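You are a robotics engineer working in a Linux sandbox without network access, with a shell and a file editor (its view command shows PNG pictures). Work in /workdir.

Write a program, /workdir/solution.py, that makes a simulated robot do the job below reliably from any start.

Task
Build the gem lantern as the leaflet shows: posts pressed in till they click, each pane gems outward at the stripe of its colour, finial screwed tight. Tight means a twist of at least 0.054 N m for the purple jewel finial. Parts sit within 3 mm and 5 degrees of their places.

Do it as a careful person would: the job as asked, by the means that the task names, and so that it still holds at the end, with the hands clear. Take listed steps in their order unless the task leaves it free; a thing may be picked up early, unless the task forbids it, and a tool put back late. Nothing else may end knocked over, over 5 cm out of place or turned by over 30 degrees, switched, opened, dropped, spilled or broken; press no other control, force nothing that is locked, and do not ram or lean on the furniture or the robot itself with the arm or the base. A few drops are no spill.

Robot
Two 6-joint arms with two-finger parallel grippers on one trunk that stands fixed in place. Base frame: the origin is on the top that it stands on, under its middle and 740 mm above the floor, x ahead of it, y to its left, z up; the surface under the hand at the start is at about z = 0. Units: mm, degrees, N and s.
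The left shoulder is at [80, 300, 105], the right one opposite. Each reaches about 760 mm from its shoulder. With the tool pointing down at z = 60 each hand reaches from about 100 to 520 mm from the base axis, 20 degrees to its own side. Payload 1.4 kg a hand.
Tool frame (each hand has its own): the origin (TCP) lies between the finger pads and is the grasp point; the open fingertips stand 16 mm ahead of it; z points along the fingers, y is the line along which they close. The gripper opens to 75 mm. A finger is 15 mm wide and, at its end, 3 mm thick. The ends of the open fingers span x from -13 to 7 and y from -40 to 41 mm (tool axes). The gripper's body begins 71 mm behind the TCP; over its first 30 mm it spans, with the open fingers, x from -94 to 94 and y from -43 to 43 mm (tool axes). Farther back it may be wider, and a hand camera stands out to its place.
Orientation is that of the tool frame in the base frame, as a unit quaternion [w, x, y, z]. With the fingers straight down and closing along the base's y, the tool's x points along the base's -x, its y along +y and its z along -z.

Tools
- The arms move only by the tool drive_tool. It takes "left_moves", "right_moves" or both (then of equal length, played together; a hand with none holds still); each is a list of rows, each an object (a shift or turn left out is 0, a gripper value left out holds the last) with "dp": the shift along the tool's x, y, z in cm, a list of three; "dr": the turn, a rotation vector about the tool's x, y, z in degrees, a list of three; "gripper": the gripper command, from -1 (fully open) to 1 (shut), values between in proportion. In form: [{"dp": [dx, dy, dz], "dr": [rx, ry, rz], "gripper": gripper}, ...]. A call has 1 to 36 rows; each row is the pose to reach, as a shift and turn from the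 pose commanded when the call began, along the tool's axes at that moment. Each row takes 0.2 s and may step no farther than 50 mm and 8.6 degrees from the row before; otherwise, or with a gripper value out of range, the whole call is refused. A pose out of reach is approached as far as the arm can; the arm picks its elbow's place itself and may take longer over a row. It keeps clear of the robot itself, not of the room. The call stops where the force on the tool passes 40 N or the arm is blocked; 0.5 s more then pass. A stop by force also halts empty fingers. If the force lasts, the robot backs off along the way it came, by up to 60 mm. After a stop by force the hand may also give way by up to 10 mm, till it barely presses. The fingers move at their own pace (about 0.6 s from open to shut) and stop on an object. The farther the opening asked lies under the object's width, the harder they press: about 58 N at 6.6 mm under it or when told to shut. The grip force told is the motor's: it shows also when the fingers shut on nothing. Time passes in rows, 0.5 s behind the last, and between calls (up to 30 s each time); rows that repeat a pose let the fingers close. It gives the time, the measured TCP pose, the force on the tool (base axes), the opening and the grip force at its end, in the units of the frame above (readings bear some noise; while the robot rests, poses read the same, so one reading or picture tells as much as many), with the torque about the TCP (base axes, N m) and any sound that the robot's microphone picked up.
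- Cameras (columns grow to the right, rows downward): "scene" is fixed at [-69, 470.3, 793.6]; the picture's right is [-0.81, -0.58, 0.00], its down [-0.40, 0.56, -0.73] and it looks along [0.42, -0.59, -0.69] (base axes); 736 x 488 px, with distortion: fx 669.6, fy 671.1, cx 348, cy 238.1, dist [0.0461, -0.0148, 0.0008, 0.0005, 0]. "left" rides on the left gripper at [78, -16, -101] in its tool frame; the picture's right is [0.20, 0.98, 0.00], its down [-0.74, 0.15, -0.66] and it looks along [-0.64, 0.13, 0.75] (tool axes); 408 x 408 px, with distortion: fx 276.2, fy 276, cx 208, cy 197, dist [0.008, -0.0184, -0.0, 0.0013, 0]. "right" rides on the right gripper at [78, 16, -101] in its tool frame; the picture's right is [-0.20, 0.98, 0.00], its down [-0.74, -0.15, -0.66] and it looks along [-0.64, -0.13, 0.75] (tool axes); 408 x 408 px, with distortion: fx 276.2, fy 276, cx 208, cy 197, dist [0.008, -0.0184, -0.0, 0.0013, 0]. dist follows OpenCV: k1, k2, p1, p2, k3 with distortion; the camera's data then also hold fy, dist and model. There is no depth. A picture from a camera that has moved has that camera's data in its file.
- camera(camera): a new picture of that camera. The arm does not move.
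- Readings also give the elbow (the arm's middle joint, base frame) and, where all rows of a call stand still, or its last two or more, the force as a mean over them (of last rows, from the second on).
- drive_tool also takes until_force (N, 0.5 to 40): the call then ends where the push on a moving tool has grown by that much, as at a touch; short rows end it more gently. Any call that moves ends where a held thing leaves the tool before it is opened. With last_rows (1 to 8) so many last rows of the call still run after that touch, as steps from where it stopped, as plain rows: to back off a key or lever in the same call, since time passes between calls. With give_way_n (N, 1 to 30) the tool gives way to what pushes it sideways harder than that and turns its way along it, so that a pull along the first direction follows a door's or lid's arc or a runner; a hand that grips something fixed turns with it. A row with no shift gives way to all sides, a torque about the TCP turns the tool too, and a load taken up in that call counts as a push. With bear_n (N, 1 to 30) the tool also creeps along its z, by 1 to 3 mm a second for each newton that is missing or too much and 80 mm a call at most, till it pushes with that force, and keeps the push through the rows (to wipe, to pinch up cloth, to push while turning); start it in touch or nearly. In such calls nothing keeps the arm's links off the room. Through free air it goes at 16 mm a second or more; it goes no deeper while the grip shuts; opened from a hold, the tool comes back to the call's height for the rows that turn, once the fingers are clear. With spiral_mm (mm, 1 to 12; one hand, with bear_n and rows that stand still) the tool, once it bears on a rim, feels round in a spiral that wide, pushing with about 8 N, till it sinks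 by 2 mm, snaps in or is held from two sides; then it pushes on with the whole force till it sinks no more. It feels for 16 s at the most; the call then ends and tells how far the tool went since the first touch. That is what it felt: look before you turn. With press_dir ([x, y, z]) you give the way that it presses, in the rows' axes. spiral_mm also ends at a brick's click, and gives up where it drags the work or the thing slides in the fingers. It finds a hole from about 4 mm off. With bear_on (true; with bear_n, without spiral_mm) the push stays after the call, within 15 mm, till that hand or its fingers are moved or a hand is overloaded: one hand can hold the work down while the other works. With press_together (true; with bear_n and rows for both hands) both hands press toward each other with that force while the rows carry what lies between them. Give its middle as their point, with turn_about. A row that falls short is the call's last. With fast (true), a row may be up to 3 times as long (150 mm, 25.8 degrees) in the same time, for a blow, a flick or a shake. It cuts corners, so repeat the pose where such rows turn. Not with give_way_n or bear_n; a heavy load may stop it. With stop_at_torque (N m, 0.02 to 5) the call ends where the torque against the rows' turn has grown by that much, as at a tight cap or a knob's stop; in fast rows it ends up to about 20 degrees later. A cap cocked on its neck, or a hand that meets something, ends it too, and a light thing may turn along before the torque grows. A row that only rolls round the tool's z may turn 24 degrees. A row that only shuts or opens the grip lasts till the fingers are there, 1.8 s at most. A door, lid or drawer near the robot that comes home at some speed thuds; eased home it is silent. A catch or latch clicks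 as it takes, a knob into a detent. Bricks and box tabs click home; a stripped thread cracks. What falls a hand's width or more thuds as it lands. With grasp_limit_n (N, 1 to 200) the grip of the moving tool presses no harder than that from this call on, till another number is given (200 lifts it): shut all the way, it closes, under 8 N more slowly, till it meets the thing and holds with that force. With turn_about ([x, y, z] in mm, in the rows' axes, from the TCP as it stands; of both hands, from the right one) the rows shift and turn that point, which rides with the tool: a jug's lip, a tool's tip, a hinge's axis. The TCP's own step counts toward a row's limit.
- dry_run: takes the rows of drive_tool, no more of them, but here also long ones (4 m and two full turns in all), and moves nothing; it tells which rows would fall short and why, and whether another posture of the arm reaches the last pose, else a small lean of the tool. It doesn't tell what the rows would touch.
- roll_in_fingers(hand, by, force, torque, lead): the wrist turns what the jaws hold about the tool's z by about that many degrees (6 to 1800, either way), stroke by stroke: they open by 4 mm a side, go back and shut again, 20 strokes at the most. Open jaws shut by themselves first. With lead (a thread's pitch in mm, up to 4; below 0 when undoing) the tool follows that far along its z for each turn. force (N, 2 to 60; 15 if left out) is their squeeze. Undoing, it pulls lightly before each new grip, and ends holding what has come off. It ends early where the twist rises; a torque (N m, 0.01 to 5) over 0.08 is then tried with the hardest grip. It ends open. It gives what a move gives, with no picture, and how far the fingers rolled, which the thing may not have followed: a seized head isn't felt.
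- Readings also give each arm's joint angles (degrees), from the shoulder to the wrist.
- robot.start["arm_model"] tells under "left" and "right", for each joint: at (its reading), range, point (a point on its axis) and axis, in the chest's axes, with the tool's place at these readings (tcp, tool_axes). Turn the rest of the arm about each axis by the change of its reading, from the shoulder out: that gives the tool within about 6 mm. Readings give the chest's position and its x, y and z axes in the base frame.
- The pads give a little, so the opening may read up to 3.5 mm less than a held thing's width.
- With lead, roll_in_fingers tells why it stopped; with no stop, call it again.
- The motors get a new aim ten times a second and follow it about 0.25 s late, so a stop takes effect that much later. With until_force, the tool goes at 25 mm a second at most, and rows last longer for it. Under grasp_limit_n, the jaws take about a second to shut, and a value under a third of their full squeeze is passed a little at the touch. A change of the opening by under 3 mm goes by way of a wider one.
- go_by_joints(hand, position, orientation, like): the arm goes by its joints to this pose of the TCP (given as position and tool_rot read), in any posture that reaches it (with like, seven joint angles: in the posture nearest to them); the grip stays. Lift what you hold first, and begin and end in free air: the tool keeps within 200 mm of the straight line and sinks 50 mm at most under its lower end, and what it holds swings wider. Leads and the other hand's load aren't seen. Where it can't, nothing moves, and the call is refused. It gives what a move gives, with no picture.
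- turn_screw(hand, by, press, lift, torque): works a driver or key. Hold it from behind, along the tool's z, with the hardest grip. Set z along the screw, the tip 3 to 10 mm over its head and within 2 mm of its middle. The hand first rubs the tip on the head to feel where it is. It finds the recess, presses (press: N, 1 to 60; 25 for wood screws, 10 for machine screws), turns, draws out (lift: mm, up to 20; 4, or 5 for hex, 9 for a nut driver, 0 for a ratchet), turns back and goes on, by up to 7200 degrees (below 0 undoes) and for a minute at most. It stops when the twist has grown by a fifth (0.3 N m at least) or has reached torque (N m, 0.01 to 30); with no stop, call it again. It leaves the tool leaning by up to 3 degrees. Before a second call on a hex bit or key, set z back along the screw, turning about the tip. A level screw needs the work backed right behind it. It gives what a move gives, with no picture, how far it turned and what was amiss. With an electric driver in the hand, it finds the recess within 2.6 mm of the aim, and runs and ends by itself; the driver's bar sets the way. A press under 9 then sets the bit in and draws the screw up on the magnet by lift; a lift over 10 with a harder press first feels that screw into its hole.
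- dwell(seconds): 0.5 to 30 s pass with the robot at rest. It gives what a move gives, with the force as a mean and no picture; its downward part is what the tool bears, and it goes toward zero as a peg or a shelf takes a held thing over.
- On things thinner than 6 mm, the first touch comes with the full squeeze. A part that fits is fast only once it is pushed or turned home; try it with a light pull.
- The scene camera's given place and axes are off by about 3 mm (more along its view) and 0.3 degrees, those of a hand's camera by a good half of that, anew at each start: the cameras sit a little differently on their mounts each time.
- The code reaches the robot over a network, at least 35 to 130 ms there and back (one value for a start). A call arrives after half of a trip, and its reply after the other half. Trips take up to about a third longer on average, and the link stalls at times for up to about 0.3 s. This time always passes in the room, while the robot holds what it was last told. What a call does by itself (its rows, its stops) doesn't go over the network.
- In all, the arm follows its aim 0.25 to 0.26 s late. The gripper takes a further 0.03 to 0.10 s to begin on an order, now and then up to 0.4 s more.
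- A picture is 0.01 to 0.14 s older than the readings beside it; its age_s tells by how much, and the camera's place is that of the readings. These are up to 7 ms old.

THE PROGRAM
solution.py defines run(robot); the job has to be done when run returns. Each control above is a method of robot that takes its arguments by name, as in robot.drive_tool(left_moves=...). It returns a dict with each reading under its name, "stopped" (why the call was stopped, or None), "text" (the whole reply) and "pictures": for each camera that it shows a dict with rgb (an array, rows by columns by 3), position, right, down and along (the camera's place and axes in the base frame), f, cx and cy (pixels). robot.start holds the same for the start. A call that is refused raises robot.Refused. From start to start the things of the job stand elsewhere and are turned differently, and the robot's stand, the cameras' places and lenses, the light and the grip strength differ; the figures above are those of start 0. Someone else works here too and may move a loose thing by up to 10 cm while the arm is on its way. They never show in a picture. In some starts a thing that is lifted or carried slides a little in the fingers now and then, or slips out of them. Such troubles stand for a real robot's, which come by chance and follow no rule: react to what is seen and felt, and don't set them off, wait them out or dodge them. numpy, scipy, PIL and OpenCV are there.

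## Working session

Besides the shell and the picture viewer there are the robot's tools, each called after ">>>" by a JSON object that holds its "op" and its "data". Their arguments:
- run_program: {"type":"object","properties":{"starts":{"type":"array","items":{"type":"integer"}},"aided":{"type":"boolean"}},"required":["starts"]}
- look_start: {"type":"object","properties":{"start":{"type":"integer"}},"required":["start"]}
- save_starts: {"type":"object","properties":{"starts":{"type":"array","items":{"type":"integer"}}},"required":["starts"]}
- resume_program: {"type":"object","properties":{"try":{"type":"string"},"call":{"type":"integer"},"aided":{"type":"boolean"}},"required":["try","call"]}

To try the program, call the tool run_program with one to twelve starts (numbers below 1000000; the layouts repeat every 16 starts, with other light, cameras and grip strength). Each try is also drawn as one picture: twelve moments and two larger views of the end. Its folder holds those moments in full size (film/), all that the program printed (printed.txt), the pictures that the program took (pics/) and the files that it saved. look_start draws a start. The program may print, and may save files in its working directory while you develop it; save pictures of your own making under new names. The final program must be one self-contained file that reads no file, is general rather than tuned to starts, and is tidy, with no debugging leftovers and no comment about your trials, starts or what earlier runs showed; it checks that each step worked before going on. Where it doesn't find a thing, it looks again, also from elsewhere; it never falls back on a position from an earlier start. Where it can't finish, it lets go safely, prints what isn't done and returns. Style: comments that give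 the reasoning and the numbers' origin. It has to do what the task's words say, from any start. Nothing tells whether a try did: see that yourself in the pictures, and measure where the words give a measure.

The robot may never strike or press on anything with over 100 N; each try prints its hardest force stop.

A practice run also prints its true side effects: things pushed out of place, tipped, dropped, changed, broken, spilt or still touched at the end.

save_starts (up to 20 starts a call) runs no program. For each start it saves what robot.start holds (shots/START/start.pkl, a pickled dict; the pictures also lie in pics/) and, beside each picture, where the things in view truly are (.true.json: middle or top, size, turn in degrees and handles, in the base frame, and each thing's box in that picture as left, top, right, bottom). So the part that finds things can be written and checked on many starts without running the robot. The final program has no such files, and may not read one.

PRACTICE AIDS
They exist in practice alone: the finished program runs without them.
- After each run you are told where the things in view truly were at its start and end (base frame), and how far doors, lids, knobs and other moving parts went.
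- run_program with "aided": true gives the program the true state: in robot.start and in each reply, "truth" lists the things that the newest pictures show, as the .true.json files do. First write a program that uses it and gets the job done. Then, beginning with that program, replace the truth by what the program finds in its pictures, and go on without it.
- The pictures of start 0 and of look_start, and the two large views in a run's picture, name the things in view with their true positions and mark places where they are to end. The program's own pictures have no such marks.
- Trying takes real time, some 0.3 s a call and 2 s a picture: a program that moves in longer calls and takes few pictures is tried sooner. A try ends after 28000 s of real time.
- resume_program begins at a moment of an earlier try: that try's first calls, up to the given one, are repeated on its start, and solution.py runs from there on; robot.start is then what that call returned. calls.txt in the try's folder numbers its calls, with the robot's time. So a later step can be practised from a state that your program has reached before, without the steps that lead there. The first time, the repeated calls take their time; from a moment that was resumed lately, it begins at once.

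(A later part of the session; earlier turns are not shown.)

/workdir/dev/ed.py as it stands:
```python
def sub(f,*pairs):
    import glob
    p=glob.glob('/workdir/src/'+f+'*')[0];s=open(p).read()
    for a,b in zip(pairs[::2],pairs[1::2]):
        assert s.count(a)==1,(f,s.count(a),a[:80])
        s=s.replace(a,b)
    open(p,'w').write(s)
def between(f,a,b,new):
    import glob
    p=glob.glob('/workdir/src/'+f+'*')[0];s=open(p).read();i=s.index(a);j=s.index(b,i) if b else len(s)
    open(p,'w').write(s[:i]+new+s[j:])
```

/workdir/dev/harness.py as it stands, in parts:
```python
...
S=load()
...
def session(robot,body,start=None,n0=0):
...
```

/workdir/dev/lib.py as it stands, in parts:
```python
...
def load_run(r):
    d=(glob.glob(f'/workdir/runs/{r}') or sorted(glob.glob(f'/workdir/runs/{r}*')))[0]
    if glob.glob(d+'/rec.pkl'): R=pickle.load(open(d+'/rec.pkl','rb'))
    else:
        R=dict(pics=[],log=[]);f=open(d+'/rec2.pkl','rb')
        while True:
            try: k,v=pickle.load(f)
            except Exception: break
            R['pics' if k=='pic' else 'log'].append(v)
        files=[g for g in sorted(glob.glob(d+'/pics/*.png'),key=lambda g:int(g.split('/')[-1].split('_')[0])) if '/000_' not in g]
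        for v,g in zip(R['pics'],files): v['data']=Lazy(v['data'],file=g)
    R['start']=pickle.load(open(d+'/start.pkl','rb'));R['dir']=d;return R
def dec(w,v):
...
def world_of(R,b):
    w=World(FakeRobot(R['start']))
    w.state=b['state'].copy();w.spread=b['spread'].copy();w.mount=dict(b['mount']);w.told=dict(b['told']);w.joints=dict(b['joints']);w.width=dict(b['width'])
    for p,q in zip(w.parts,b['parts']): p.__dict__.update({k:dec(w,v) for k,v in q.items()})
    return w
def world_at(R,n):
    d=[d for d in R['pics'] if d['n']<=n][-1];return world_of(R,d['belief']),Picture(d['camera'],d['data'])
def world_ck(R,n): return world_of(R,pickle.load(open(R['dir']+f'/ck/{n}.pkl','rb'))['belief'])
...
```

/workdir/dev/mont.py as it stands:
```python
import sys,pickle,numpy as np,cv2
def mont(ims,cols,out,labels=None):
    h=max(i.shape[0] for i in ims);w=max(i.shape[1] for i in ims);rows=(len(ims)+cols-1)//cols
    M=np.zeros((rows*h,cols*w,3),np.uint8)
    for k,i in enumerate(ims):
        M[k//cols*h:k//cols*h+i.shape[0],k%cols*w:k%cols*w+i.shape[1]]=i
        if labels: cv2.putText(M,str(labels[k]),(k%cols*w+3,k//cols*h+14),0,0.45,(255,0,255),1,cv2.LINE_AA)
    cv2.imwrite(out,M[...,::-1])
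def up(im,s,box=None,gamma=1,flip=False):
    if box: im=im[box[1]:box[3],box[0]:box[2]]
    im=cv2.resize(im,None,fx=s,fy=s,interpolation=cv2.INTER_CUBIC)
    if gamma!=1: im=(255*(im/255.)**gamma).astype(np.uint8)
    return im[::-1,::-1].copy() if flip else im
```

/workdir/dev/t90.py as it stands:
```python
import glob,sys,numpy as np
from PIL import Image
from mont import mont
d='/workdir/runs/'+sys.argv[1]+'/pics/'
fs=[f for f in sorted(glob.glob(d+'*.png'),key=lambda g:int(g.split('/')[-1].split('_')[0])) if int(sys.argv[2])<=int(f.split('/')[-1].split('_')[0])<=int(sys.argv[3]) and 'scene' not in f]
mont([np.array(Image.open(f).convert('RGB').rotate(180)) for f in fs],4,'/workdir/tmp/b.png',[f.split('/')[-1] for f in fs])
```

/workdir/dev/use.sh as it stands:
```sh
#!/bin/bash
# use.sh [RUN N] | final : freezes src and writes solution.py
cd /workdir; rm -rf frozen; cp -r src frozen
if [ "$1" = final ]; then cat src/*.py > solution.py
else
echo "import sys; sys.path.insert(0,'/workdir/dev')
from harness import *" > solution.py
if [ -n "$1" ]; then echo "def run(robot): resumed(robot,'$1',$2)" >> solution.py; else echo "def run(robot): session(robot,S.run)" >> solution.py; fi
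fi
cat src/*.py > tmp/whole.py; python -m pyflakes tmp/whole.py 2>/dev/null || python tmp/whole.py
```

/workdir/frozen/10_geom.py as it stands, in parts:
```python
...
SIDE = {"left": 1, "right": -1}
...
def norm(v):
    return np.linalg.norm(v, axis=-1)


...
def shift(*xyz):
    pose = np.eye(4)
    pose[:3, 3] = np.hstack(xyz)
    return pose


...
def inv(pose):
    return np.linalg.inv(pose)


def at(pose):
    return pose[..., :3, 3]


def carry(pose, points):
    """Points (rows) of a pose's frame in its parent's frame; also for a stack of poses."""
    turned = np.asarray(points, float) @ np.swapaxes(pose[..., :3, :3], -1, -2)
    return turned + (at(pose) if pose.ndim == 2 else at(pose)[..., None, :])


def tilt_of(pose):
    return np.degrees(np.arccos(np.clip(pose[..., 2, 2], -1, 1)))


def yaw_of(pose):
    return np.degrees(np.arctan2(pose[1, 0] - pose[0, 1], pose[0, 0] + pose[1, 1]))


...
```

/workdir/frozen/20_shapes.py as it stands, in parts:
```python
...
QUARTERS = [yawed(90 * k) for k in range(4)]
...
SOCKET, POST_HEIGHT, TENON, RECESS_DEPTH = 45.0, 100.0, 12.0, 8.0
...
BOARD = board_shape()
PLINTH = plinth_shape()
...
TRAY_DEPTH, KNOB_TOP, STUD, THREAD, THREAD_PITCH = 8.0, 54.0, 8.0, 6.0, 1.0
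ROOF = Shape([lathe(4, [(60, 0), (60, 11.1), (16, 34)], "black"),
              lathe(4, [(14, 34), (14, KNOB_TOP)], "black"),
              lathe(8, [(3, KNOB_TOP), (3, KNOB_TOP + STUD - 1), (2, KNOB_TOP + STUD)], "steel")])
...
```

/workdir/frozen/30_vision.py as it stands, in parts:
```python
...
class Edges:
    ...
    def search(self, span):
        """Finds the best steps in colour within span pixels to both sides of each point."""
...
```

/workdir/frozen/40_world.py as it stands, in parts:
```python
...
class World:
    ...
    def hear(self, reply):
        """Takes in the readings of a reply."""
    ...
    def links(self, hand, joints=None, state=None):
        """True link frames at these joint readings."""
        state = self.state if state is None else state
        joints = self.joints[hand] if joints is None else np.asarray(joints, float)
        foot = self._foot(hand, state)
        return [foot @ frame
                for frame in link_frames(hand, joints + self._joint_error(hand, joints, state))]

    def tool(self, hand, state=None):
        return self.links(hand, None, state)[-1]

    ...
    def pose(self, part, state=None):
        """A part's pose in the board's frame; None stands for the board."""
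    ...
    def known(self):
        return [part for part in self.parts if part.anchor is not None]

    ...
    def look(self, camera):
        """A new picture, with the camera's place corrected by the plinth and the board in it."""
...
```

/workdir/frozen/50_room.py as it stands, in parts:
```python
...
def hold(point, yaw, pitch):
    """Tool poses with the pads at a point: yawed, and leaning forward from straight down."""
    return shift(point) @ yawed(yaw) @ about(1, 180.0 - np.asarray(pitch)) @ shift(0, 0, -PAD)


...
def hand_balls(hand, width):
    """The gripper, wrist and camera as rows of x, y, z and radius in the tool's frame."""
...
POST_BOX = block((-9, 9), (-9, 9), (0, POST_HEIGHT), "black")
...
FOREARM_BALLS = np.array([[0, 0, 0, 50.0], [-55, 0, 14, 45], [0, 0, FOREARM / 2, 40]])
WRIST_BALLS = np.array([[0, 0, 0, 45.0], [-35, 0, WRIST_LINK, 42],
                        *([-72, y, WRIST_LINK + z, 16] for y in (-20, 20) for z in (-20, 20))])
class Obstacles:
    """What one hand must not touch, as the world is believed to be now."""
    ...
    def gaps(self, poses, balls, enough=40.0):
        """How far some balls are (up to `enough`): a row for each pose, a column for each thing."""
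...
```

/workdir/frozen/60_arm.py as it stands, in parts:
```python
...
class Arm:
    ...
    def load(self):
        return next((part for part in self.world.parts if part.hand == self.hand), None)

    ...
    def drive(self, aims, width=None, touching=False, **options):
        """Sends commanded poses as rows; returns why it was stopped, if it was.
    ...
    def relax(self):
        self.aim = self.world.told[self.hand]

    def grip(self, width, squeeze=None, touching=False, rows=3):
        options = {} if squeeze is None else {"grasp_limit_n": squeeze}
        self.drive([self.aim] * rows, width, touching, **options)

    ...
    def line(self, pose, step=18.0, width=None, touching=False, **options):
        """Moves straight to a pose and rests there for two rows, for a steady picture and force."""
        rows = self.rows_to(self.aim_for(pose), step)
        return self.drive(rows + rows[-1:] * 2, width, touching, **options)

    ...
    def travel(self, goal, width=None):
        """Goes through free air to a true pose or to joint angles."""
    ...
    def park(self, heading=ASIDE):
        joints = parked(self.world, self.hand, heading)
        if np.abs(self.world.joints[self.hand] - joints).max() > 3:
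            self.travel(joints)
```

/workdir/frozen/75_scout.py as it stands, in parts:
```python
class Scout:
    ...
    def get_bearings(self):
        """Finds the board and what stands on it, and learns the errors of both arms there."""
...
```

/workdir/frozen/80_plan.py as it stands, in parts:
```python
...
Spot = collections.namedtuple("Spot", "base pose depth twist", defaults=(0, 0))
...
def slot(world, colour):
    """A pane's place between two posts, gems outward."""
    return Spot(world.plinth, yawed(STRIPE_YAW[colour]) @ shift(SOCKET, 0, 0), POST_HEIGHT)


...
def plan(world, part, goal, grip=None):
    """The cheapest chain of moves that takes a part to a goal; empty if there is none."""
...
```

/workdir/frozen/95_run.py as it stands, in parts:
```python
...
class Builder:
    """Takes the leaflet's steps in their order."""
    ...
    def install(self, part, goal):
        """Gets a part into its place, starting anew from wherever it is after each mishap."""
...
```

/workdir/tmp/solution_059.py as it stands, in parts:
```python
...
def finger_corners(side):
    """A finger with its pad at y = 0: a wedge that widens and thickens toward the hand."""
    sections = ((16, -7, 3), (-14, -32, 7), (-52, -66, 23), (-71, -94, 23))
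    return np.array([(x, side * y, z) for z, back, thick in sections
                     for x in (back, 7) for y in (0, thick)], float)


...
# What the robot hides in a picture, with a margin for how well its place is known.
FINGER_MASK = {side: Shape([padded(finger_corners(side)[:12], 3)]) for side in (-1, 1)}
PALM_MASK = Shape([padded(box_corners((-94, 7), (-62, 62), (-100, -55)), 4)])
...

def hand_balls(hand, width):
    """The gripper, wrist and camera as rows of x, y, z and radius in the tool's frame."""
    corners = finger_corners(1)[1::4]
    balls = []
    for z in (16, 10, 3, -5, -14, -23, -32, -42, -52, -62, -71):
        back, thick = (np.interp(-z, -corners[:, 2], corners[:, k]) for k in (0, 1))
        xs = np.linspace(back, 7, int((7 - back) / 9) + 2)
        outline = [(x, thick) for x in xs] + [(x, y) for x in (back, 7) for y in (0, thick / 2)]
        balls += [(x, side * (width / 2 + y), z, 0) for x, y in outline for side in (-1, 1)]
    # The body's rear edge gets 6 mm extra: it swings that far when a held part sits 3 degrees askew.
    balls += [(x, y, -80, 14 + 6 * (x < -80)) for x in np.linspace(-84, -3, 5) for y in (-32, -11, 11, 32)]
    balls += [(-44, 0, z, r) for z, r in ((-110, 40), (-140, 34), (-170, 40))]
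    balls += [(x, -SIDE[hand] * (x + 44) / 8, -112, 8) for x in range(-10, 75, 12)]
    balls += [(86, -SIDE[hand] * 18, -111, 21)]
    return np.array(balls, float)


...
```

```bash
cd /workdir/dev; cat > t92.py <<'E'
from lib import *
R=load_run('059_start401')
for n in (388,391,393):
    w,p=world_at(R,n)
    ob=Obstacles(w,'right',[w.finial],other_parked=True)
    T=w.tool('right');balls=hand_balls('right',42)
    names=['board%d'%i for i in range(len(BOARD.solids))]+['room']*3+['base']*2
    for part in w.known():
        if part is not w.finial:
            own = {"post": [POST_BOX], "plinth": PLINTH.solids[:1]}.get(part.kind, part.shape.solids);names+=[part.name]*len(own)
    out=[]
    for b in balls:
        g=ob.gaps(T[None],b[None])[0];k=g.argmin();out.append((round(g[k],1),b.round(0).tolist(),names[k] if k<len(names) else k))
    print(n,at(T),tilt_of(T),yaw_of(T),T[:3,:3]);print(sorted(out)[:8])
    fr=w.links('right');
    for nm,f,bs in (('wrist',fr[3],WRIST_BALLS),('fore',fr[2],FOREARM_BALLS)):
        g=ob.gaps(f[None],bs)[0];print(nm,g.min(),names[g.argmin()] if g.argmin()<len(names) else 0)
    inT=carry(inv(T)@w.pose(w.roof),ROOF.solids[0].corners);print(inT[:8])
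E
python3 t92.py; python3 t90.py 059_start401 386 394; ls ../runs/059_start401/pics | sed -n '1,5p'; ls ../runs/059_start401/
```

```text
388 [  57.12 -102.62   65.17] 138.4927941398082 86.40100651154505 [[-0.1  -0.99  0.06]
 [-0.74  0.12  0.66]
 [-0.66  0.02 -0.75]]
[(np.float64(22.9), [-66.0, 44.0, -52.0, 0.0], 'roof'), (np.float64(23.3), [0.0, 24.0, 16.0, 0.0], 'plinth'), (np.float64(23.4), [-57.0, 40.0, -42.0, 0.0], 'roof'), (np.float64(24.0), [-48.0, 36.0, -32.0, 0.0], 'roof'), (np.float64(24.2), [-66.0, 32.0, -52.0, 0.0], 'roof'), (np.float64(24.3), [-7.0, -24.0, 16.0, 0.0], 'plinth'), (np.float64(24.3), [-7.0, -22.0, 16.0, 0.0], 'plinth'), (np.float64(24.4), [-7.0, -21.0, 16.0, 0.0], 'plinth')]
wrist 40.0 board0
fore 40.0 board0
[[ -59.89  123.47  -24.24]
 [ -71.92    4.3   -17.01]
 [-161.05   18.1    62.14]
 [-149.02  137.27   54.91]
 [ -67.24  123.71  -32.56]
 [ -79.27    4.53  -25.33]
 [-168.4    18.33   53.83]
 [-156.37  137.51   46.6 ]]
391 [  57.08 -100.9    43.08] 139.94794148426018 81.05545254447578 [[-0.14 -0.98  0.11]
 [-0.75  0.17  0.63]
 [-0.64  0.01 -0.77]]
[(np.float64(8.3), [-84.0, 32.0, -80.0, 20.0], 'post 1'), (np.float64(11.5), [-84.0, 11.0, -80.0, 20.0], 'roof'), (np.float64(12.0), [-81.0, 44.0, -62.0, 0.0], 'roof'), (np.float64(13.1), [-84.0, -11.0, -80.0, 20.0], 'roof'), (np.float64(13.9), [-81.0, 32.0, -62.0, 0.0], 'roof'), (np.float64(14.6), [-84.0, -32.0, -80.0, 20.0], 'roof'), (np.float64(15.3), [-12.0, 25.0, 10.0, 0.0], 'plinth'), (np.float64(15.4), [-7.0, 24.0, 16.0, 0.0], 'plinth')]
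wrist 40.0 board0
fore 40.0 board0
[[ -68.07  123.87  -49.52]
 [ -84.24    5.63  -37.  ]
 [-174.7    26.07   39.15]
 [-158.53  144.31   26.64]
 [ -75.2   123.95  -58.02]
 [ -91.38    5.71  -45.5 ]
 [-181.84   26.14   30.65]
 [-165.67  144.39   18.14]]
393 [  56.91 -100.64   42.89] 139.98262439142076 81.03209875338455 [[-0.14 -0.98  0.11]
 [-0.75  0.18  0.63]
 [-0.64  0.01 -0.77]]
[(np.float64(8.0), [-84.0, 32.0, -80.0, 20.0], 'post 1'), (np.float64(11.2), [-84.0, 11.0, -80.0, 20.0], 'roof'), (np.float64(11.6), [-81.0, 44.0, -62.0, 0.0], 'roof'), (np.float64(12.8), [-84.0, -11.0, -80.0, 20.0], 'roof'), (np.float64(13.6), [-81.0, 32.0, -62.0, 0.0], 'roof'), (np.float64(14.3), [-84.0, -32.0, -80.0, 20.0], 'roof'), (np.float64(15.0), [-12.0, 25.0, 10.0, 0.0], 'plinth'), (np.float64(15.1), [-7.0, 24.0, 16.0, 0.0], 'plinth')]
wrist 40.0 board0
fore 40.0 board0
[[ -67.7   123.79  -49.98]
 [ -84.16    5.59  -37.36]
 [-174.62   26.31   38.71]
 [-158.16  144.51   26.09]
 [ -74.83  123.87  -58.49]
 [ -91.29    5.68  -45.87]
 [-181.75   26.4    30.21]
 [-165.29  144.59   17.59]]
000_left.json
000_left.png
000_right.json
000_right.png
000_scene.json
all.py
calls.txt
ck
film
film.png
out.txt
pics
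printed.txt
rec2.pkl
solution.py
start.pkl
```

```bash
cd /workdir/dev; cat > t93.py <<'E'
from lib import *
R=load_run('059_start401')
w,p=world_at(R,393);T=w.tool('right')
Rb=w.pose(w.stand)[:3,:3]
for n,name,kw,r in R['log']:
    if name!='camera' and 387<=n<=399:
        F=np.array(r.get('right_mean force',r['right_contact_force']));M=np.array(r['right_ft_torque'])*1000
        Ft=T[:3,:3].T@Rb@F;Mt=T[:3,:3].T@Rb@M
        r0=np.cross(Ft,Mt)/(Ft@Ft)
        print(n,'F',Ft,'M',Mt,'line',[ (r0+Ft*(z-r0[2])/Ft[2]).round(0) for z in (16,-40,-70)])
E
python3 t93.py
```

```text
387 F [ 0.05 -0.56 -0.15] M [-10.32 -17.93   8.49] line [array([-33., 136.,  16.]), array([-15., -73., -40.]), array([  -6., -185.,  -70.])]
389 F [ 0.08 -1.35 -0.68] M [-12.56  11.68  -2.39] line [array([ 2., 49., 16.]), array([  9., -61., -40.]), array([  12., -120.,  -70.])]
390 F [ 1.4  -0.63 -2.1 ] M [-120.66 -267.97   -5.87] line [array([-138.,   63.,   16.]), array([-100.,   47.,  -40.]), array([-80.,  38., -70.])]
392 F [ -0.45  -0.4  -15.3 ] M [ -672.69 -1197.31    69.51] line [array([-78.,  44.,  16.]), array([-79.,  43., -40.]), array([-80.,  42., -70.])]
394 F [ -0.12  -0.22 -16.28] M [ -735.23 -1327.93    94.57] line [array([-82.,  45.,  16.]), array([-82.,  45., -40.]), array([-82.,  44., -70.])]
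395 F [ -3.16  -2.7  -20.25] M [ -960.86 -1464.17   321.79] line [array([-70.,  49.,  16.]), array([-78.,  42., -40.]), array([-83.,  38., -70.])]
396 F [ -6.12  -0.63 -20.52] M [ -980.15 -1564.22   310.86] line [array([-71.,  48.,  16.]), array([-88.,  46., -40.]), array([-97.,  45., -70.])]
397 F [ -6.37  -2.39 -23.9 ] M [-1167.07 -1885.24   477.6 ] line [array([-75.,  50.,  16.]), array([-89.,  45., -40.]), array([-97.,  42., -70.])]
398 F [-2.86  1.23 -8.52] M [-179.43 -296.54  121.52] line [array([-28.,  22.,  16.]), array([-47.,  30., -40.]), array([-57.,  35., -70.])]
399 F [-3.69 -2.51 -8.72] M [-236.37 -287.51  130.25] line [array([-25.,  30.,  16.]), array([-49.,  14., -40.]), array([-61.,   5., -70.])]
```

View /workdir/tmp/b.png

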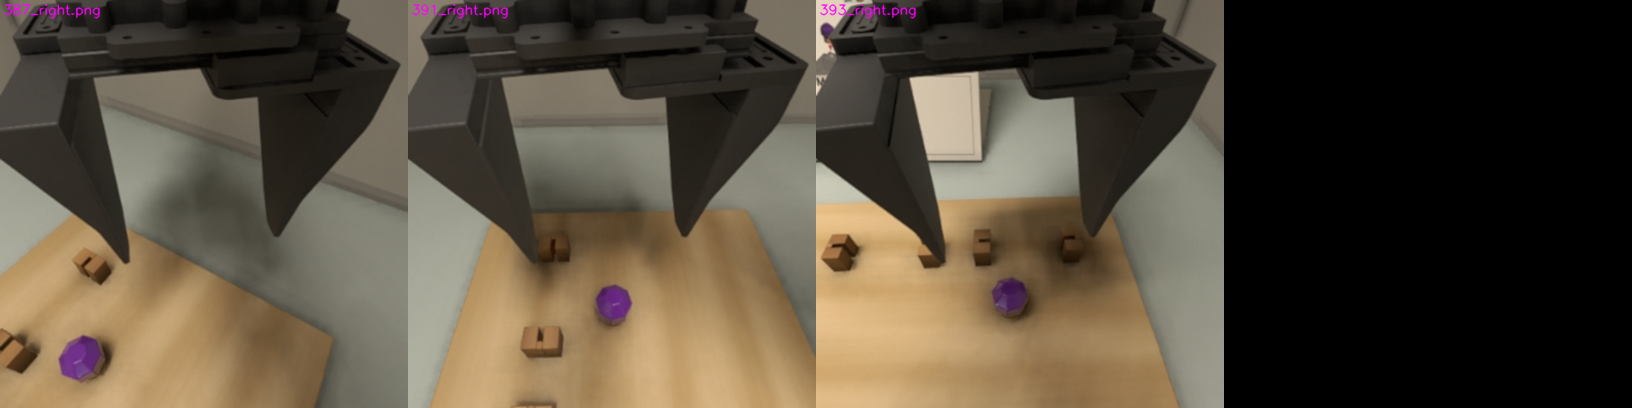

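```bash
cd /workdir; dev/use.sh; cat > solution.py <<'E'
import sys; sys.path.insert(0,'/workdir/dev')
from harness import *
def body(rec):
    B=S.Builder(rec);w=B.world;B.scout.get_bearings()
    post=w.posts[0];B.install(post,S.Spot(w.plinth,S.QUARTERS[3]@S.shift(45,45,0),S.TENON))
    B.arms['left'].park();a=B.arms['right'];top=S.at(w.pose(post))+[0,0,100]
    def tool(x,y,z,yaw=80):
        T=S.hold([0,0,0],yaw,0);T[:3,3]=top-T[:3,:3]@[x,y,z];return T
    a.travel(tool(-70,0,30),42)
    for width in (42,16):
      a.line(tool(-70,0,30),width=width);a.grip(width)
      for y in ((0,30,46,56) if width==42 else (20,42,52)):
        for x in (-45,-60,-75,-88,-98,-108):
            try:
                a.line(tool(x,y,5));a.line(tool(x,y,5));w.look('right')
                st=a.line(tool(x,y,-82),8,touching=True,until_force=5)
                a.drive([a.aim]*3,touching=True)
                T=a.pose();r=w.reply;F=np.array(r.get('right_mean force',r['right_contact_force']));M=np.array(r['right_ft_torque'])*1000
                p=S.carry(S.inv(T),S.at(w.pose(post))+[0,0,100])
                if st:
                    a.drive([S.shift(0,0,-3)@a.aim]*4,touching=True)
                    r=w.reply;F=np.array(r.get('right_mean force',r['right_contact_force']));M=np.array(r['right_ft_torque'])*1000
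                Rb=w.pose(w.stand)[:3,:3];Ft=T[:3,:3].T@Rb@F;Mt=T[:3,:3].T@Rb@M;r0=np.cross(Ft,Mt)/(Ft@Ft)
                S.print('PROBE',width,x,y,bool(st),p.round(1),'F',Ft.round(0),'at',(r0+Ft*(p[2]-r0[2])/Ft[2]).round(0)[:2] if st else '')
                a.relax();a.line(tool(x,y,5),touching=True);a.relax()
            except S.Stuck as e: S.print('stuck',x,y,e)
def run(robot): session(robot,body)
E
```

```text
(no output)
```

>>> {"op": "run_program", "data": {"starts": [401], "aided": true}}

```text
start 401: the program ran to its end; ended at 621 s after 356 calls; force stops 0; side effects: none; picture: runs/060_start401/film.png
truly, at the start (base frame, mm): battery candle middle [426.0, -183.0, 38.0], turned 34.0 degrees; blue gem pane middle [403.0, 105.0, 58.0], turned -90.0 degrees; yellow gem pane middle [403.0, -15.0, 58.0], turned -90.0 degrees; green gem pane middle [403.0, -395.0, 58.0], turned -90.0 degrees; red gem pane middle [403.0, -515.0, 58.0], turned -90.0 degrees; black lantern roof middle [164.0, -487.0, 37.0], turned -64.0 degrees; grooved corner post middle [260.0, 110.0, 70.0], turned -90.0 degrees; grooved corner post middle [260.0, 60.0, 70.0], turned -90.0 degrees; grooved corner post middle [260.0, 10.0, 70.0], turned -90.0 degrees; grooved corner post middle [260.0, -40.0, 70.0], turned -90.0 degrees; purple jewel finial middle [307.0, -572.0, 25.0], turned 126.0 degrees; white washing basket middle [415.0, 340.0, 30.0], turned -90.0 degrees; pink t-shirt middle [314.0, 335.0, 36.0], its own corners (two of the hem, then the upper outer ends) [[307.0, 399.0, 5.0], [294.0, 367.0, 6.0], [333.0, 257.0, 5.0], [282.0, 413.0, 6.0]], the middle of its top edge [346.0, 394.0, 37.0], 20% lying open; black lantern plinth middle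 [310.0, -205.0, 21.0], turned -90.0 degrees; lantern project board middle [345.0, -205.0, 16.0], turned -90.0 degrees; yellow t-shirt middle [558.0, 335.0, 36.0], its own corners (two of the hem, then the upper outer ends) [[551.0, 399.0, 5.0], [538.0, 367.0, 6.0], [577.0, 257.0, 5.0], [526.0, 413.0, 6.0]], the middle of its top edge [590.0, 394.0, 37.0], 20% lying open
truly, at the end (base frame, mm): battery candle middle [426.0, -183.0, 38.0], turned 34.0 degrees; blue gem pane middle [403.0, 105.0, 58.0], turned -90.0 degrees; yellow gem pane middle [403.0, -15.0, 58.0], turned -90.0 degrees; green gem pane middle [406.0, -396.0, 58.0], turned -90.0 degrees; red gem pane middle [403.0, -515.0, 58.0], turned -90.0 degrees; black lantern roof middle [164.0, -487.0, 37.0], turned -64.0 degrees; grooved corner post middle [260.0, 110.0, 70.0], turned -90.0 degrees; grooved corner post middle [260.0, 60.0, 70.0], turned -90.0 degrees; grooved corner post middle [260.0, 10.0, 70.0], turned -90.0 degrees; grooved corner post middle [354.0, -250.0, 77.0], turned -180.0 degrees; purple jewel finial middle [307.0, -572.0, 25.0], turned 126.0 degrees; black lantern plinth middle [309.0, -205.0, 21.0], turned -90.0 degrees; lantern project board middle [345.0, -205.0, 16.0], turned -90.0 degrees; gem lantern leaflet middle [647.0, -264.0, 133.0], turned -93.0 degrees; pink t-shirt middle [314.0, 335.0, 36.0], its own corners (two of the hem, then the upper outer ends) [[307.0, 399.0, 5.0], [294.0, 367.0, 6.0], [333.0, 257.0, 5.0], [282.0, 413.0, 6.0]], the middle of its top edge [346.0, 394.0, 37.0], 20% lying open; white washing basket middle [415.0, 340.0, 30.0], turned -90.0 degrees
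 [-74.7  29.1 -40.8] F [ 0. -2. -9.] at [-62.  22.]
139 PROBE 42 -88 30 True [-88.4  29.7 -45.7] F [-0. -1. -6.] at [-74.  30.]
146 PROBE 42 -98 30 True [-97.   29.8 -48.8] F [ 1. -1. -7.] at [-81.  31.]
153 PROBE 42 -108 30 True [-108.9   28.3  -74.7] F [-0.  2. -5.] at [-18. -33.]
160 PROBE 42 -45 46 True [-44.   48.3 -48.6] F [-1. -3. -8.] at [-47.  29.]
167 PROBE 42 -60 46 True [-60.8  45.6 -32.9] F [-1. -3. -9.] at [-48.  27.]
174 PROBE 42 -75 46 True [-75.3  47.1 -41.4] F [-0. -3. -9.] at [-64.  35.]
181 PROBE 42 -88 46 True [-89.2  46.5  -7.9] F [-0. -1. -1.] at [1. 9.]
188 PROBE 42 -98 46 True [-99.1  46.   -9. ] F [-0. -1. -1.] at [25. 35.]
195 PROBE 42 -108 46 True [-108.2   46.5   -8.7] F [-1. -1. -8.] at [ -9. -22.]
201 PROBE 42 -45 56 False [-45.5  57.  -81. ] F [-0. -1. -1.] at 
208 PROBE 42 -60 56 True [-58.7  56.4 -58. ] F [-0. -1. -2.] at [-31.  34.]
214 PROBE 42 -75 56 False [-75.7  57.4 -80.1] F [-0. -0. -1.] at 
220 PROBE 42 -88 56 False [-88.   57.1 -80.5] F [ 0. -1. -1.] at 
226 PROBE 42 -98 56 False [-97.4  56.7 -81.6] F [ 0. -1. -1.] at 
232 PROBE 42 -108 56 False [-108.    56.   -82.4] F [ 0. -0. -1.] at 
241 PROBE 16 -45 20 True [-46.   20.3 -18.3] F [ 0. -1. -5.] at [-39.  14.]
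248 PROBE 16 -60 20 True [-61.1  19.6 -31.9] F [-0. -2. -8.] at [-44.  13.]
255 PROBE 16 -75 20 True [-75.1  19.4 -40.5] F [ 0.  0. -4.] at [-69.  17.]
262 PROBE 16 -88 20 True [-88.7  19.9 -46.2] F [ 0. -2. -8.] at [-69.  15.]
269 PROBE 16 -98 20 True [-98.5  19.6 -48.9] F [ 1. -1. -7.] at [-81.  11.]
275 PROBE 16 -108 20 False [-108.9   20.7  -80.9] F [-0.  0. -1.] at 
282 PROBE 16 -45 42 True [-45.5  44.3 -73.1] F [-1. -3. -9.] at [-41.  17.]
289 PROBE 16 -60 42 True [-59.9  44.3 -73.8] F [-1. -4. -9.] at [-49.  15.]
296 PROBE 16 -75 42 True [-75.3  43.5 -68.5] F [ 1. -2. -8.] at [-73.  31.]
303 PROBE 16 -88 42 True [-87.7  44.2 -68.5] F [ 1. -3. -7.] at [-70.  25.]
310 PROBE 16 -98 42 True [-98.4  42.6 -68.8] F [ 1. -1. -3.] at [-53. -11.]
317 PROBE 16 -108 42 True [-108.9   40.3  -77.4] F [-0.  1. -4.] at [-18. -17.]
323 PROBE 16 -45 52 False [-44.5  52.8 -81.7] F [-0. -0. -1.] at 
329 PROBE 16 -60 52 False [-60.1  53.4 -81.7] F [ 0.  1. -0.] at 
335 PROBE 16 -75 52 False [-75.6  51.9 -81.3] F [-0. -0. -0.] at 
341 PROBE 16 -88 52 False [-87.3  54.  -81.5] F [-0. -1. -1.] at 
348 PROBE 16 -98 52 True [-99.1  46.6 -57.3] F [-0.  0. -1.] at [-33.  -1.]
355 PROBE 16 -108 52 True [-108.1   46.8  -61.4] F [ 1.  2. -1.] at [2. 4.]
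calls 356 real 414 cpu 19
```

```bash
cd /workdir; grep PROBE runs/060_start401/out.txt | head -20; grep -n TRUE runs/060_start401/out.txt | head
```

```text
! PROBE 42 -45 0 True [-45.4   0.6 -61.7] F [ 0. -0. -8.] at [-42.  -3.]
! PROBE 42 -60 0 True [-61.5   0.4 -61.7] F [ -0.  -1. -10.] at [-52.  -1.]
! PROBE 42 -75 0 True [-74.7   0.4 -62.1] F [-0. -1. -8.] at [-68.  -7.]
! PROBE 42 -88 0 True [-87.8  -0.6 -61.5] F [ 1. -0. -9.] at [-74.  -9.]
! PROBE 42 -98 0 True [-97.8   0.5 -61.3] F [ 0. -2. -5.] at [-76.  -5.]
! PROBE 42 -108 0 False [-109.8   -0.6  -81.5] F [-0.  0. -1.] at 
! PROBE 42 -45 30 True [-45.1  30.1 -18.3] F [ 0. -3. -7.] at [-31.  22.]
! PROBE 42 -60 30 True [-60.5  29.6 -31.4] F [-0. -1. -7.] at [-59.  25.]
! PROBE 42 -75 30 True [-74.7  29.1 -40.8] F [ 0. -2. -9.] at [-62.  22.]
! PROBE 42 -88 30 True [-88.4  29.7 -45.7] F [-0. -1. -6.] at [-74.  30.]
! PROBE 42 -98 30 True [-97.   29.8 -48.8] F [ 1. -1. -7.] at [-81.  31.]
! PROBE 42 -108 30 True [-108.9   28.3  -74.7] F [-0.  2. -5.] at [-18. -33.]
! PROBE 42 -45 46 True [-44.   48.3 -48.6] F [-1. -3. -8.] at [-47.  29.]
! PROBE 42 -60 46 True [-60.8  45.6 -32.9] F [-1. -3. -9.] at [-48.  27.]
! PROBE 42 -75 46 True [-75.3  47.1 -41.4] F [-0. -3. -9.] at [-64.  35.]
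! PROBE 42 -88 46 True [-89.2  46.5  -7.9] F [-0. -1. -1.] at [1. 9.]
! PROBE 42 -98 46 True [-99.1  46.   -9. ] F [-0. -1. -1.] at [25. 35.]
! PROBE 42 -108 46 True [-108.2   46.5   -8.7] F [-1. -1. -8.] at [ -9. -22.]
! PROBE 42 -45 56 False [-45.5  57.  -81. ] F [-0. -1. -1.] at 
! PROBE 42 -60 56 True [-58.7  56.4 -58. ] F [-0. -1. -2.] at [-31.  34.]
273:   TRUE green gem pane [  96. -190.   58.] -90.0 2
```

```bash
cd /workdir; cp tmp/solution_059.py solution.py; cd dev; cat > e82.py <<'E'
from ed import *
sub('20','''    """A finger with its pad at y = 0: a wedge that widens and thickens toward the hand."""
    sections = ((16, -7, 3), (-14, -32, 7), (-52, -66, 23), (-71, -94, 23))
''','''    """A finger as it shows in pictures, with its pad at y = 0: a wedge that grows toward the hand."""
    sections = ((16, -7, 3), (-14, -32, 7), (-52, -66, 23))
''','finger_corners(side)[:12], 3','finger_corners(side), 3')
sub('50','''def hand_balls(hand, width):
    """The gripper, wrist and camera as rows of x, y, z and radius in the tool's frame."""
    corners = finger_corners(1)[1::4]
    balls = []
    for z in (16, 10, 3, -5, -14, -23, -32, -42, -52, -62, -71):
        back, thick = (np.interp(-z, -corners[:, 2], corners[:, k]) for k in (0, 1))
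''','''# A finger's sections as z, rear edge and thickness, from lowering it onto a post's top at many places.
FINGER = ((16, -7, 3), (10, -12, 4), (3, -18, 5), (-5, -24.5, 6), (-14, -32, 7), (-23, -41.5, 11.5),
          (-32, -52, 16), (-37, -60, 18), (-42, -69, 20), (-46, -81, 22), (-51, -94, 23), (-61, -94, 24),
          (-71, -94, 23))


def hand_balls(hand, width):
    """The gripper, wrist and camera as rows of x, y, z and radius in the tool's frame."""
    balls = []
    for z, back, thick in FINGER:
''','''    # The body's rear edge gets 6 mm extra: it swings that far when a held part sits 3 degrees askew.
    balls += [(x, y, -80, 14 + 6 * (x < -80)) for x in np.linspace(-84, -3, 5) for y in (-32, -11, 11, 32)]
''','''    balls += [(x, y, -74 - abs(y) / 5, 14) for x in np.linspace(-84, -3, 5) for y in (-32, -11, 11, 32)]
''')
E
cp -r ../src ../tmp/src_059; python3 e82.py; grep -n "finger_corners" ../src/*; ls ../runs | cut -c1-3 | uniq -c | tail -25; for d in ../runs/0[45]*; do [ -f $d/rec2.pkl ] && echo -n "$(basename $d) "; done; nproc
```

```text
../src/20_shapes.py:140:def finger_corners(side):
../src/20_shapes.py:157:FINGER_MASK = {side: Shape([padded(finger_corners(side), 3)]) for side in (-1, 1)}
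      7 035
      1 036
     12 037
      1 038
      1 039
     10 040
      8 042
     12 043
     12 044
     12 045
      1 046
      1 047
      4 048
      1 049
      6 050
      1 051
      1 052
      4 053
     12 054
      3 055
      1 056
      1 057
      1 058
     12 059
      1 060
040_start140 040_start141 040_start142 040_start143 040_start147 040_start148 040_start149 040_start150 040_start151 040_start70 042_start140 042_start207 042_start209 042_start223 042_start237 042_start282 042_start364 042_start373 043_start152 043_start153 043_start154 043_start155 043_start156 043_start157 043_start158 043_start159 043_start160 043_start161 043_start162 043_start163 044_start164 044_start165 044_start166 044_start167 044_start168 044_start169 044_start170 044_start171 044_start172 044_start173 044_start174 044_start175 049_start1022 050_start302 050_start304 050_start308 050_start310 050_start318 050_start334 053_start302 053_start318 053_start334 053_start350 055_start1028 055_start1031 055_start1034 056_start1031 057_start1031 058_start1031 059_start1031 059_start400 059_start401 059_start402 059_start403 059_start404 059_start405 059_start406 059_start408 059_start410 059_start413 059_start414 2
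```

```bash
cd /workdir/dev; cat > t94.py <<'E'
from lib import *
import re,os
new_balls=hand_balls
def old_balls(hand,width):
    sec=np.array(((16, -7, 3), (-14, -32, 7), (-52, -66, 23), (-71, -94, 23)),float);balls=[]
    for z in (16, 10, 3, -5, -14, -23, -32, -42, -52, -62, -71):
        back, thick = (np.interp(-z, -sec[:, 0], sec[:, k]) for k in (1, 2))
        xs = np.linspace(back, 7, int((7 - back) / 9) + 2)
        outline = [(x, thick) for x in xs] + [(x, y) for x in (back, 7) for y in (0, thick / 2)]
        balls += [(x, side * (width / 2 + y), z, 0) for x, y in outline for side in (-1, 1)]
    balls += [(x, y, -80, 14 + 6 * (x < -80)) for x in np.linspace(-84, -3, 5) for y in (-32, -11, 11, 32)]
    balls += [(-44, 0, z, r) for z, r in ((-110, 40), (-140, 34), (-170, 40))]
    balls += [(x, -SIDE[hand] * (x + 44) / 8, -112, 8) for x in range(-10, 75, 12)]
    balls += [(86, -SIDE[hand] * 18, -111, 21)]
    return np.array(balls, float)
if __name__=='__main__':
  for d in sorted(glob.glob('/workdir/runs/'+sys.argv[1])):
    R=load_run(os.path.basename(d));who={}
    for l in open(d+'/out.txt'):
        m=re.match(r'(\d+) [LR] (\S*)',l)
        if m: who[int(m[1])]=m[2]
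    pics=R['pics'];k=0;w=None;last=None
    for n,name,kw,r in R['log']:
        if name=='camera':
            while k<len(pics) and pics[k]['n']<=n: b=pics[k]['belief'];k+=1;w=None
            continue
        if not re.search('pick|land|release|slide|stroke|seat_post',who.get(n,'')): continue
        if w is None: w=world_of(R,b)
        h='left' if 'left_moves' in kw else 'right';w.hear(r);T=w.tool(h)
        near=min((p for p in w.known() if p in w.kit[1:]),key=lambda p:norm(carry(w.pose(p),p.shape.point)-carry(T,[0,0,8])).min()-(25 if p.kind=='pane' else 0)*(abs(carry(inv(w.pose(p))@T,[0,0,8])[0])<6)-100*(p.hand==h))
        ob=Obstacles(w,h,[near],other_parked=True);W=w.width[h]
        g0,g1=(ob.gaps(T[None],f(h,W))[0] for f in (old_balls,new_balls))
        if g1.min()<1 and g1.min()<g0.min()-.5:
            F=np.array(r.get(h+'_mean force',r[h+'_contact_force']))
            print(os.path.basename(d),n,who[n],near.name,'old %.1f new %.1f'%(g0.min(),g1.min()),'F',F,'M',r[h+'_ft_torque'],'pitch %.0f'%(180-tilt_of(T)))
E
python3 t94.py '059_*' | head -70
```

```text
059_start1031 285 seat_pane>slide_pane>bring red pane old 1.7 new -1.2 F [-1.9  1.1  3.1] M [-0.47, -0.1, -0.04] pitch 1
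059_start1031 286 seat_pane>slide_pane>bring red pane old 2.2 new -0.7 F [ 0.29  0.93 15.65] M [-1.02, -0.07, -0.06] pitch 0
059_start1031 287 seat_pane>land>lower>line red pane old 2.0 new -0.9 F [ 0.25  1.45 21.73] M [-1.49, -0.06, -0.03] pitch 0
059_start1031 288 release>grip red pane old 2.5 new -1.3 F [-2.78  1.76 18.17] M [-1.16, -0.38, -0.1] pitch 1
059_start1031 451 land>lower>line finial old 6.8 new -2.6 F [-0.6   1.48  5.23] M [0.01, 0.06, 0.01] pitch 2
059_start1031 452 land>lower>line finial old 6.1 new -3.3 F [-0.59 -0.44  7.17] M [0.0, 0.07, 0.01] pitch 3
059_start1031 453 release>grip finial old 6.1 new -3.4 F [-0.15 -0.1   0.51] M [0.02, 0.03, 0.01] pitch 3
059_start400 288 seat_pane>slide_pane>bring red pane old 4.1 new -0.8 F [-0.2 -1.4  0.7] M [-0.03, 0.0, 0.01] pitch 1
059_start400 289 seat_pane>slide_pane>bring red pane old 3.1 new -0.1 F [-0.7  1.3  2.4] M [-0.22, 0.07, 0.01] pitch 1
059_start400 290 seat_pane>land>lower>line red pane old 2.5 new -0.5 F [ 0.87  1.67 22.99] M [-1.48, 0.36, 0.07] pitch 1
059_start400 291 release>grip red pane old 3.5 new -0.2 F [0.16 0.38 0.33] M [-0.02, -0.03, -0.02] pitch 1
059_start400 433 pick>settle>line finial old 6.1 new 0.9 F [ 1.7  -1.45  1.6 ] M [0.11, 0.14, 0.03] pitch 45
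059_start401 392 pick>line finial old 7.6 new 0.7 F [-1.18 -9.43 12.  ] M [1.28, 0.34, 0.37] pitch 40
059_start401 394 pick>settle>line finial old 7.3 new 0.3 F [ -1.51 -10.27  12.54] M [1.42, 0.38, 0.39] pitch 40
059_start401 395 pick>settle>line finial old 7.4 new 0.1 F [  0.93 -10.94  17.52] M [1.61, 0.67, 0.36] pitch 41
059_start401 396 pick>settle>line finial old 7.3 new 0.6 F [-0.73 -8.51 19.64] M [1.71, 0.66, 0.38] pitch 41
059_start401 397 pick>settle>line finial old 7.2 new 0.5 F [  0.68 -10.78  22.38] M [2.07, 0.85, 0.37] pitch 40
059_start402 285 release>grip red pane old 4.1 new 0.6 F [-0.21  0.21  1.92] M [-0.01, -0.01, 0.0] pitch 5
059_start404 394 pick>settle>line finial old 6.3 new 0.9 F [-0.92 -0.4   0.36] M [0.0, 0.03, 0.02] pitch 44
059_start404 395 pick>settle>line finial old 5.2 new 0.4 F [1.08 0.34 0.12] M [-0.03, 0.01, 0.01] pitch 45
059_start404 396 pick>grip finial old 5.2 new 0.5 F [0.44 0.09 0.04] M [-0.01, -0.01, 0.02] pitch 45
059_start405 283 seat_pane>land>lower>line green pane old 3.2 new -0.7 F [ 0.56  0.86 -0.35] M [-0.01, 0.02, 0.01] pitch 5
059_start405 284 seat_pane>land>lower>line green pane old 2.7 new -1.2 F [1.57 2.82 2.27] M [-0.02, 0.02, -0.04] pitch 5
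059_start405 285 seat_pane>land>lower>line green pane old 2.5 new -1.3 F [0.67 1.17 4.82] M [-0.05, 0.0, -0.01] pitch 5
059_start405 286 release>grip green pane old 2.4 new -1.4 F [0.1  0.38 1.58] M [-0.04, 0.03, 0.0] pitch 5
059_start408 443 pick>line finial old 7.8 new -2.4 F [ 0.97 -0.17  5.63] M [0.13, -0.58, -0.05] pitch 30
059_start408 445 pick>settle>line finial old 8.0 new -2.3 F [-0.47  2.33  3.8 ] M [-0.15, -0.37, 0.14] pitch 30
059_start408 446 pick>settle>line finial old 7.5 new -2.7 F [-1.6   3.02  9.64] M [-0.33, -0.99, 0.19] pitch 30
059_start408 447 pick>settle>line finial old 7.2 new -3.1 F [ 1.62  1.25 11.66] M [-0.1, -1.17, 0.05] pitch 29
059_start408 448 pick>settle>line finial old 6.7 new -3.5 F [-1.92  2.67 14.  ] M [-0.39, -1.56, 0.12] pitch 30
059_start408 449 pick>grip finial old 7.0 new -3.2 F [ 0.8  -0.19 14.34] M [0.21, -1.24, -0.2] pitch 29
059_start413 423 pick>line finial old 7.9 new -0.3 F [ 0.5 -0.8  0.4] M [-0.07, -0.01, -0.05] pitch 42
059_start413 425 pick>line finial old 6.7 new -1.5 F [-5.04 -4.01 19.55] M [-2.17, -0.4, -0.69] pitch 42
059_start413 427 pick>settle>line finial old 7.4 new -0.4 F [-2.93 -6.17 20.36] M [-2.26, -0.26, -0.51] pitch 42
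059_start413 428 pick>settle>line finial old 5.6 new -2.6 F [-3.72 -5.56 26.43] M [-2.85, 0.07, -0.14] pitch 42
059_start413 429 pick>settle>line finial old 4.1 new -4.3 F [-7.97 -4.6  30.13] M [-3.33, -0.4, -0.62] pitch 42
059_start413 430 pick>settle>line finial old 3.1 new -4.2 F [-2.04 -5.04 28.66] M [-3.05, 0.56, 0.18] pitch 42
059_start413 431 pick>grip finial old 3.1 new -4.3 F [-3.63 -4.67 28.47] M [-3.02, 0.35, -0.14] pitch 43
059_start413 479 pick>line finial old 8.4 new 0.3 F [-0.2  0.   3. ] M [-0.34, 0.14, -0.07] pitch 41
059_start413 481 pick>line finial old 5.7 new -1.9 F [-7.95 -0.6  19.89] M [-2.27, 0.68, -0.87] pitch 41
059_start413 483 pick>settle>line finial old 6.0 new -1.6 F [-10.6   -1.51  24.61] M [-3.04, 0.85, -1.2] pitch 41
059_start413 484 pick>grip finial old 7.4 new 0.2 F [-6.19 -4.09 18.05] M [-1.75, 0.58, -0.41] pitch 41
```

```bash
cd /workdir/dev; cat > t95.py <<'E'
from lib import *
import re,os,time
def goal_for(w,p):
    if p.kind=='candle': return Spot(w.plinth, shift(0, 0, -RECESS_DEPTH), RECESS_DEPTH)
    if p.kind=='post': return Spot(w.plinth, QUARTERS[(3,2,0,1)[w.posts.index(p)]] @ shift(SOCKET, SOCKET, 0), TENON)
    if p.kind=='pane': return slot(w,p.name.split()[0])
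    if p.kind=='roof': return Spot(w.plinth, shift(0, 0, POST_HEIGHT - TRAY_DEPTH), TRAY_DEPTH)
    return Spot(w.roof, shift(0, 0, KNOB_TOP), STUD, 60)
def show(r): return [(m.hand[0],round(float(m.cost),1),round(180-tilt_of(m.grasp)),carry(m.grasp,[0,0,8]).round().astype(int).tolist(),m.grip.opening) for m in r]
if __name__=='__main__':
  for d in sorted(sum((glob.glob('/workdir/runs/'+a) for a in sys.argv[1:]),[])):
    R=dict(dir=d,start=pickle.load(open(d+'/start.pkl','rb')));L=open(d+'/out.txt').read().split('\n');cnt=0
    for a,b in zip(L,L[1:]):
        if a.startswith('CK ') and b.startswith('PLAN '):
            w=world_ck(R,int(a[3:]));name,old=re.match(r'PLAN (.*?) (\[.*)',b).groups();old=eval(old)
            p=[q for q in w.parts if q.name==name][0];r=plan(w,p,goal_for(w,p));cnt+=1
            if len(r)!=len(old) or abs(sum(m.cost for m in r)-sum(o[1] for o in old))>0.35: print(os.path.basename(d),a,name,old,'->',show(r),flush=True)
    print(os.path.basename(d),cnt,flush=True)
E
export OMP_NUM_THREADS=1; (time python3 t95.py '059_*' > ../tmp/p1.txt) 2>&1 | grep real & python3 t95.py '043_start15[2-9]' 043_start161 044_start167 044_start175 044_start171 > ../tmp/p2.txt; wait; cat ../tmp/p1.txt ../tmp/p2.txt | grep CK | cut -c1-230
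```

```text
real	9m5.052s
059_start1031 CK 267 red pane [('right', 4.3, 0)] -> [('r', 2.0, 0, [0, 0, 54], 16), ('r', 2.3, 20, [0, 0, 64], 16)]
059_start400 CK 266 red pane [('right', 3.3, 0)] -> [('r', 3.7, 5, [0, -23, 64], 16)]
059_start400 CK 426 finial [('right', 3.0, 45)] -> [('r', 3.6, 50, [-1, -3, 20], 42)]
059_start401 CK 386 finial [('right', 2.4, 40)] -> [('r', 2.8, 45, [0, 0, 20], 42)]
059_start401 CK 405 finial [('right', 4.1, 50)] -> [('r', 4.6, 55, [0, 0, 20], 42)]
059_start402 CK 261 red pane [('right', 3.4, 5)] -> [('r', 3.9, 5, [0, -23, 64], 16)]
059_start403 CK 412 finial [('right', 2.1, 90), ('left', 3.3, 65)] -> [('r', 2.8, 85, [-3, 0, 20], 42), ('r', 3.0, 55, [-3, 0, 20], 42)]
059_start405 CK 261 green pane [('right', 3.5, 5)] -> [('r', 4.6, 15, [0, 12, 74], 16)]
059_start408 CK 260 red pane [('right', 3.2, 5)] -> [('r', 3.6, 5, [0, -23, 64], 16)]
059_start408 CK 361 finial [('right', 1.5, 100), ('right', 3.3, 65)] -> [('r', 3.6, 65, [-3, -1, 20], 42)]
059_start408 CK 362 finial [('right', 3.7, 90), ('left', 3.4, 65)] -> [('r', 4.6, 65, [-3, -1, 20], 42)]
059_start408 CK 412 finial [('right', 3.0, 100), ('left', 3.4, 65)] -> [('r', 2.4, 100, [-3, -1, 20], 42), ('l', 3.6, 70, [-3, 0, 20], 42)]
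059_start410 CK 267 red pane [('right', 3.5, 0)] -> [('r', 1.5, 0, [0, 0, 64], 16), ('r', 1.9, 20, [0, 0, 54], 16)]
059_start410 CK 418 red pane [('right', 7.5, 0)] -> [('r', 2.9, 0, [0, 0, 54], 16), ('r', 2.9, 20, [0, 0, 54], 16)]
059_start413 CK 410 finial [('right', 3.4, 140), ('left', 3.3, 65)] -> [('r', 2.2, 150, [0, -3, 20], 42), ('l', 1.2, 105, [-3, 0, 20], 42), ('r', 3.2, 60, [-3, 0, 20], 42)]
059_start413 CK 419 finial [('right', 3.8, 140), ('left', 3.3, 65)] -> [('r', 2.6, 150, [0, -3, 20], 42), ('l', 1.2, 105, [-3, 0, 20], 42), ('r', 3.2, 60, [-3, 0, 20], 42)]
043_start153 CK 285 red pane [('right', 3.4, 0)] -> [('r', 4.7, 5, [0, -23, 64], 16)]
043_start154 CK 252 red pane [('right', 3.6, 0)] -> [('r', 1.5, 0, [0, 0, 64], 16), ('r', 2.1, 20, [0, 0, 64], 16)]
043_start155 CK 258 red pane [('right', 3.4, 0)] -> [('r', 3.8, 5, [0, -23, 64], 16)]Traceback (most recent call last):
  File "/workdir/dev/t95.py", line 15, in <module>
    w=world_ck(R,int(a[3:]));name,old=re.match(r'PLAN (.*?) (\[.*)',b).groups();old=eval(old)
  File "/workdir/dev/lib.py", line 99, in world_ck
    def world_ck(R,n): return world_of(R,pickle.load(open(R['dir']+f'/ck/{n}.pkl','rb'))['belief'])
                                         ~~~~~~~~~~~^^^^^^^^^^^^^^^^^^^^^^^^^^^^^^^^^^^^
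TypeError: Move.__new__() missing 1 required positional argument: 'spot'
```

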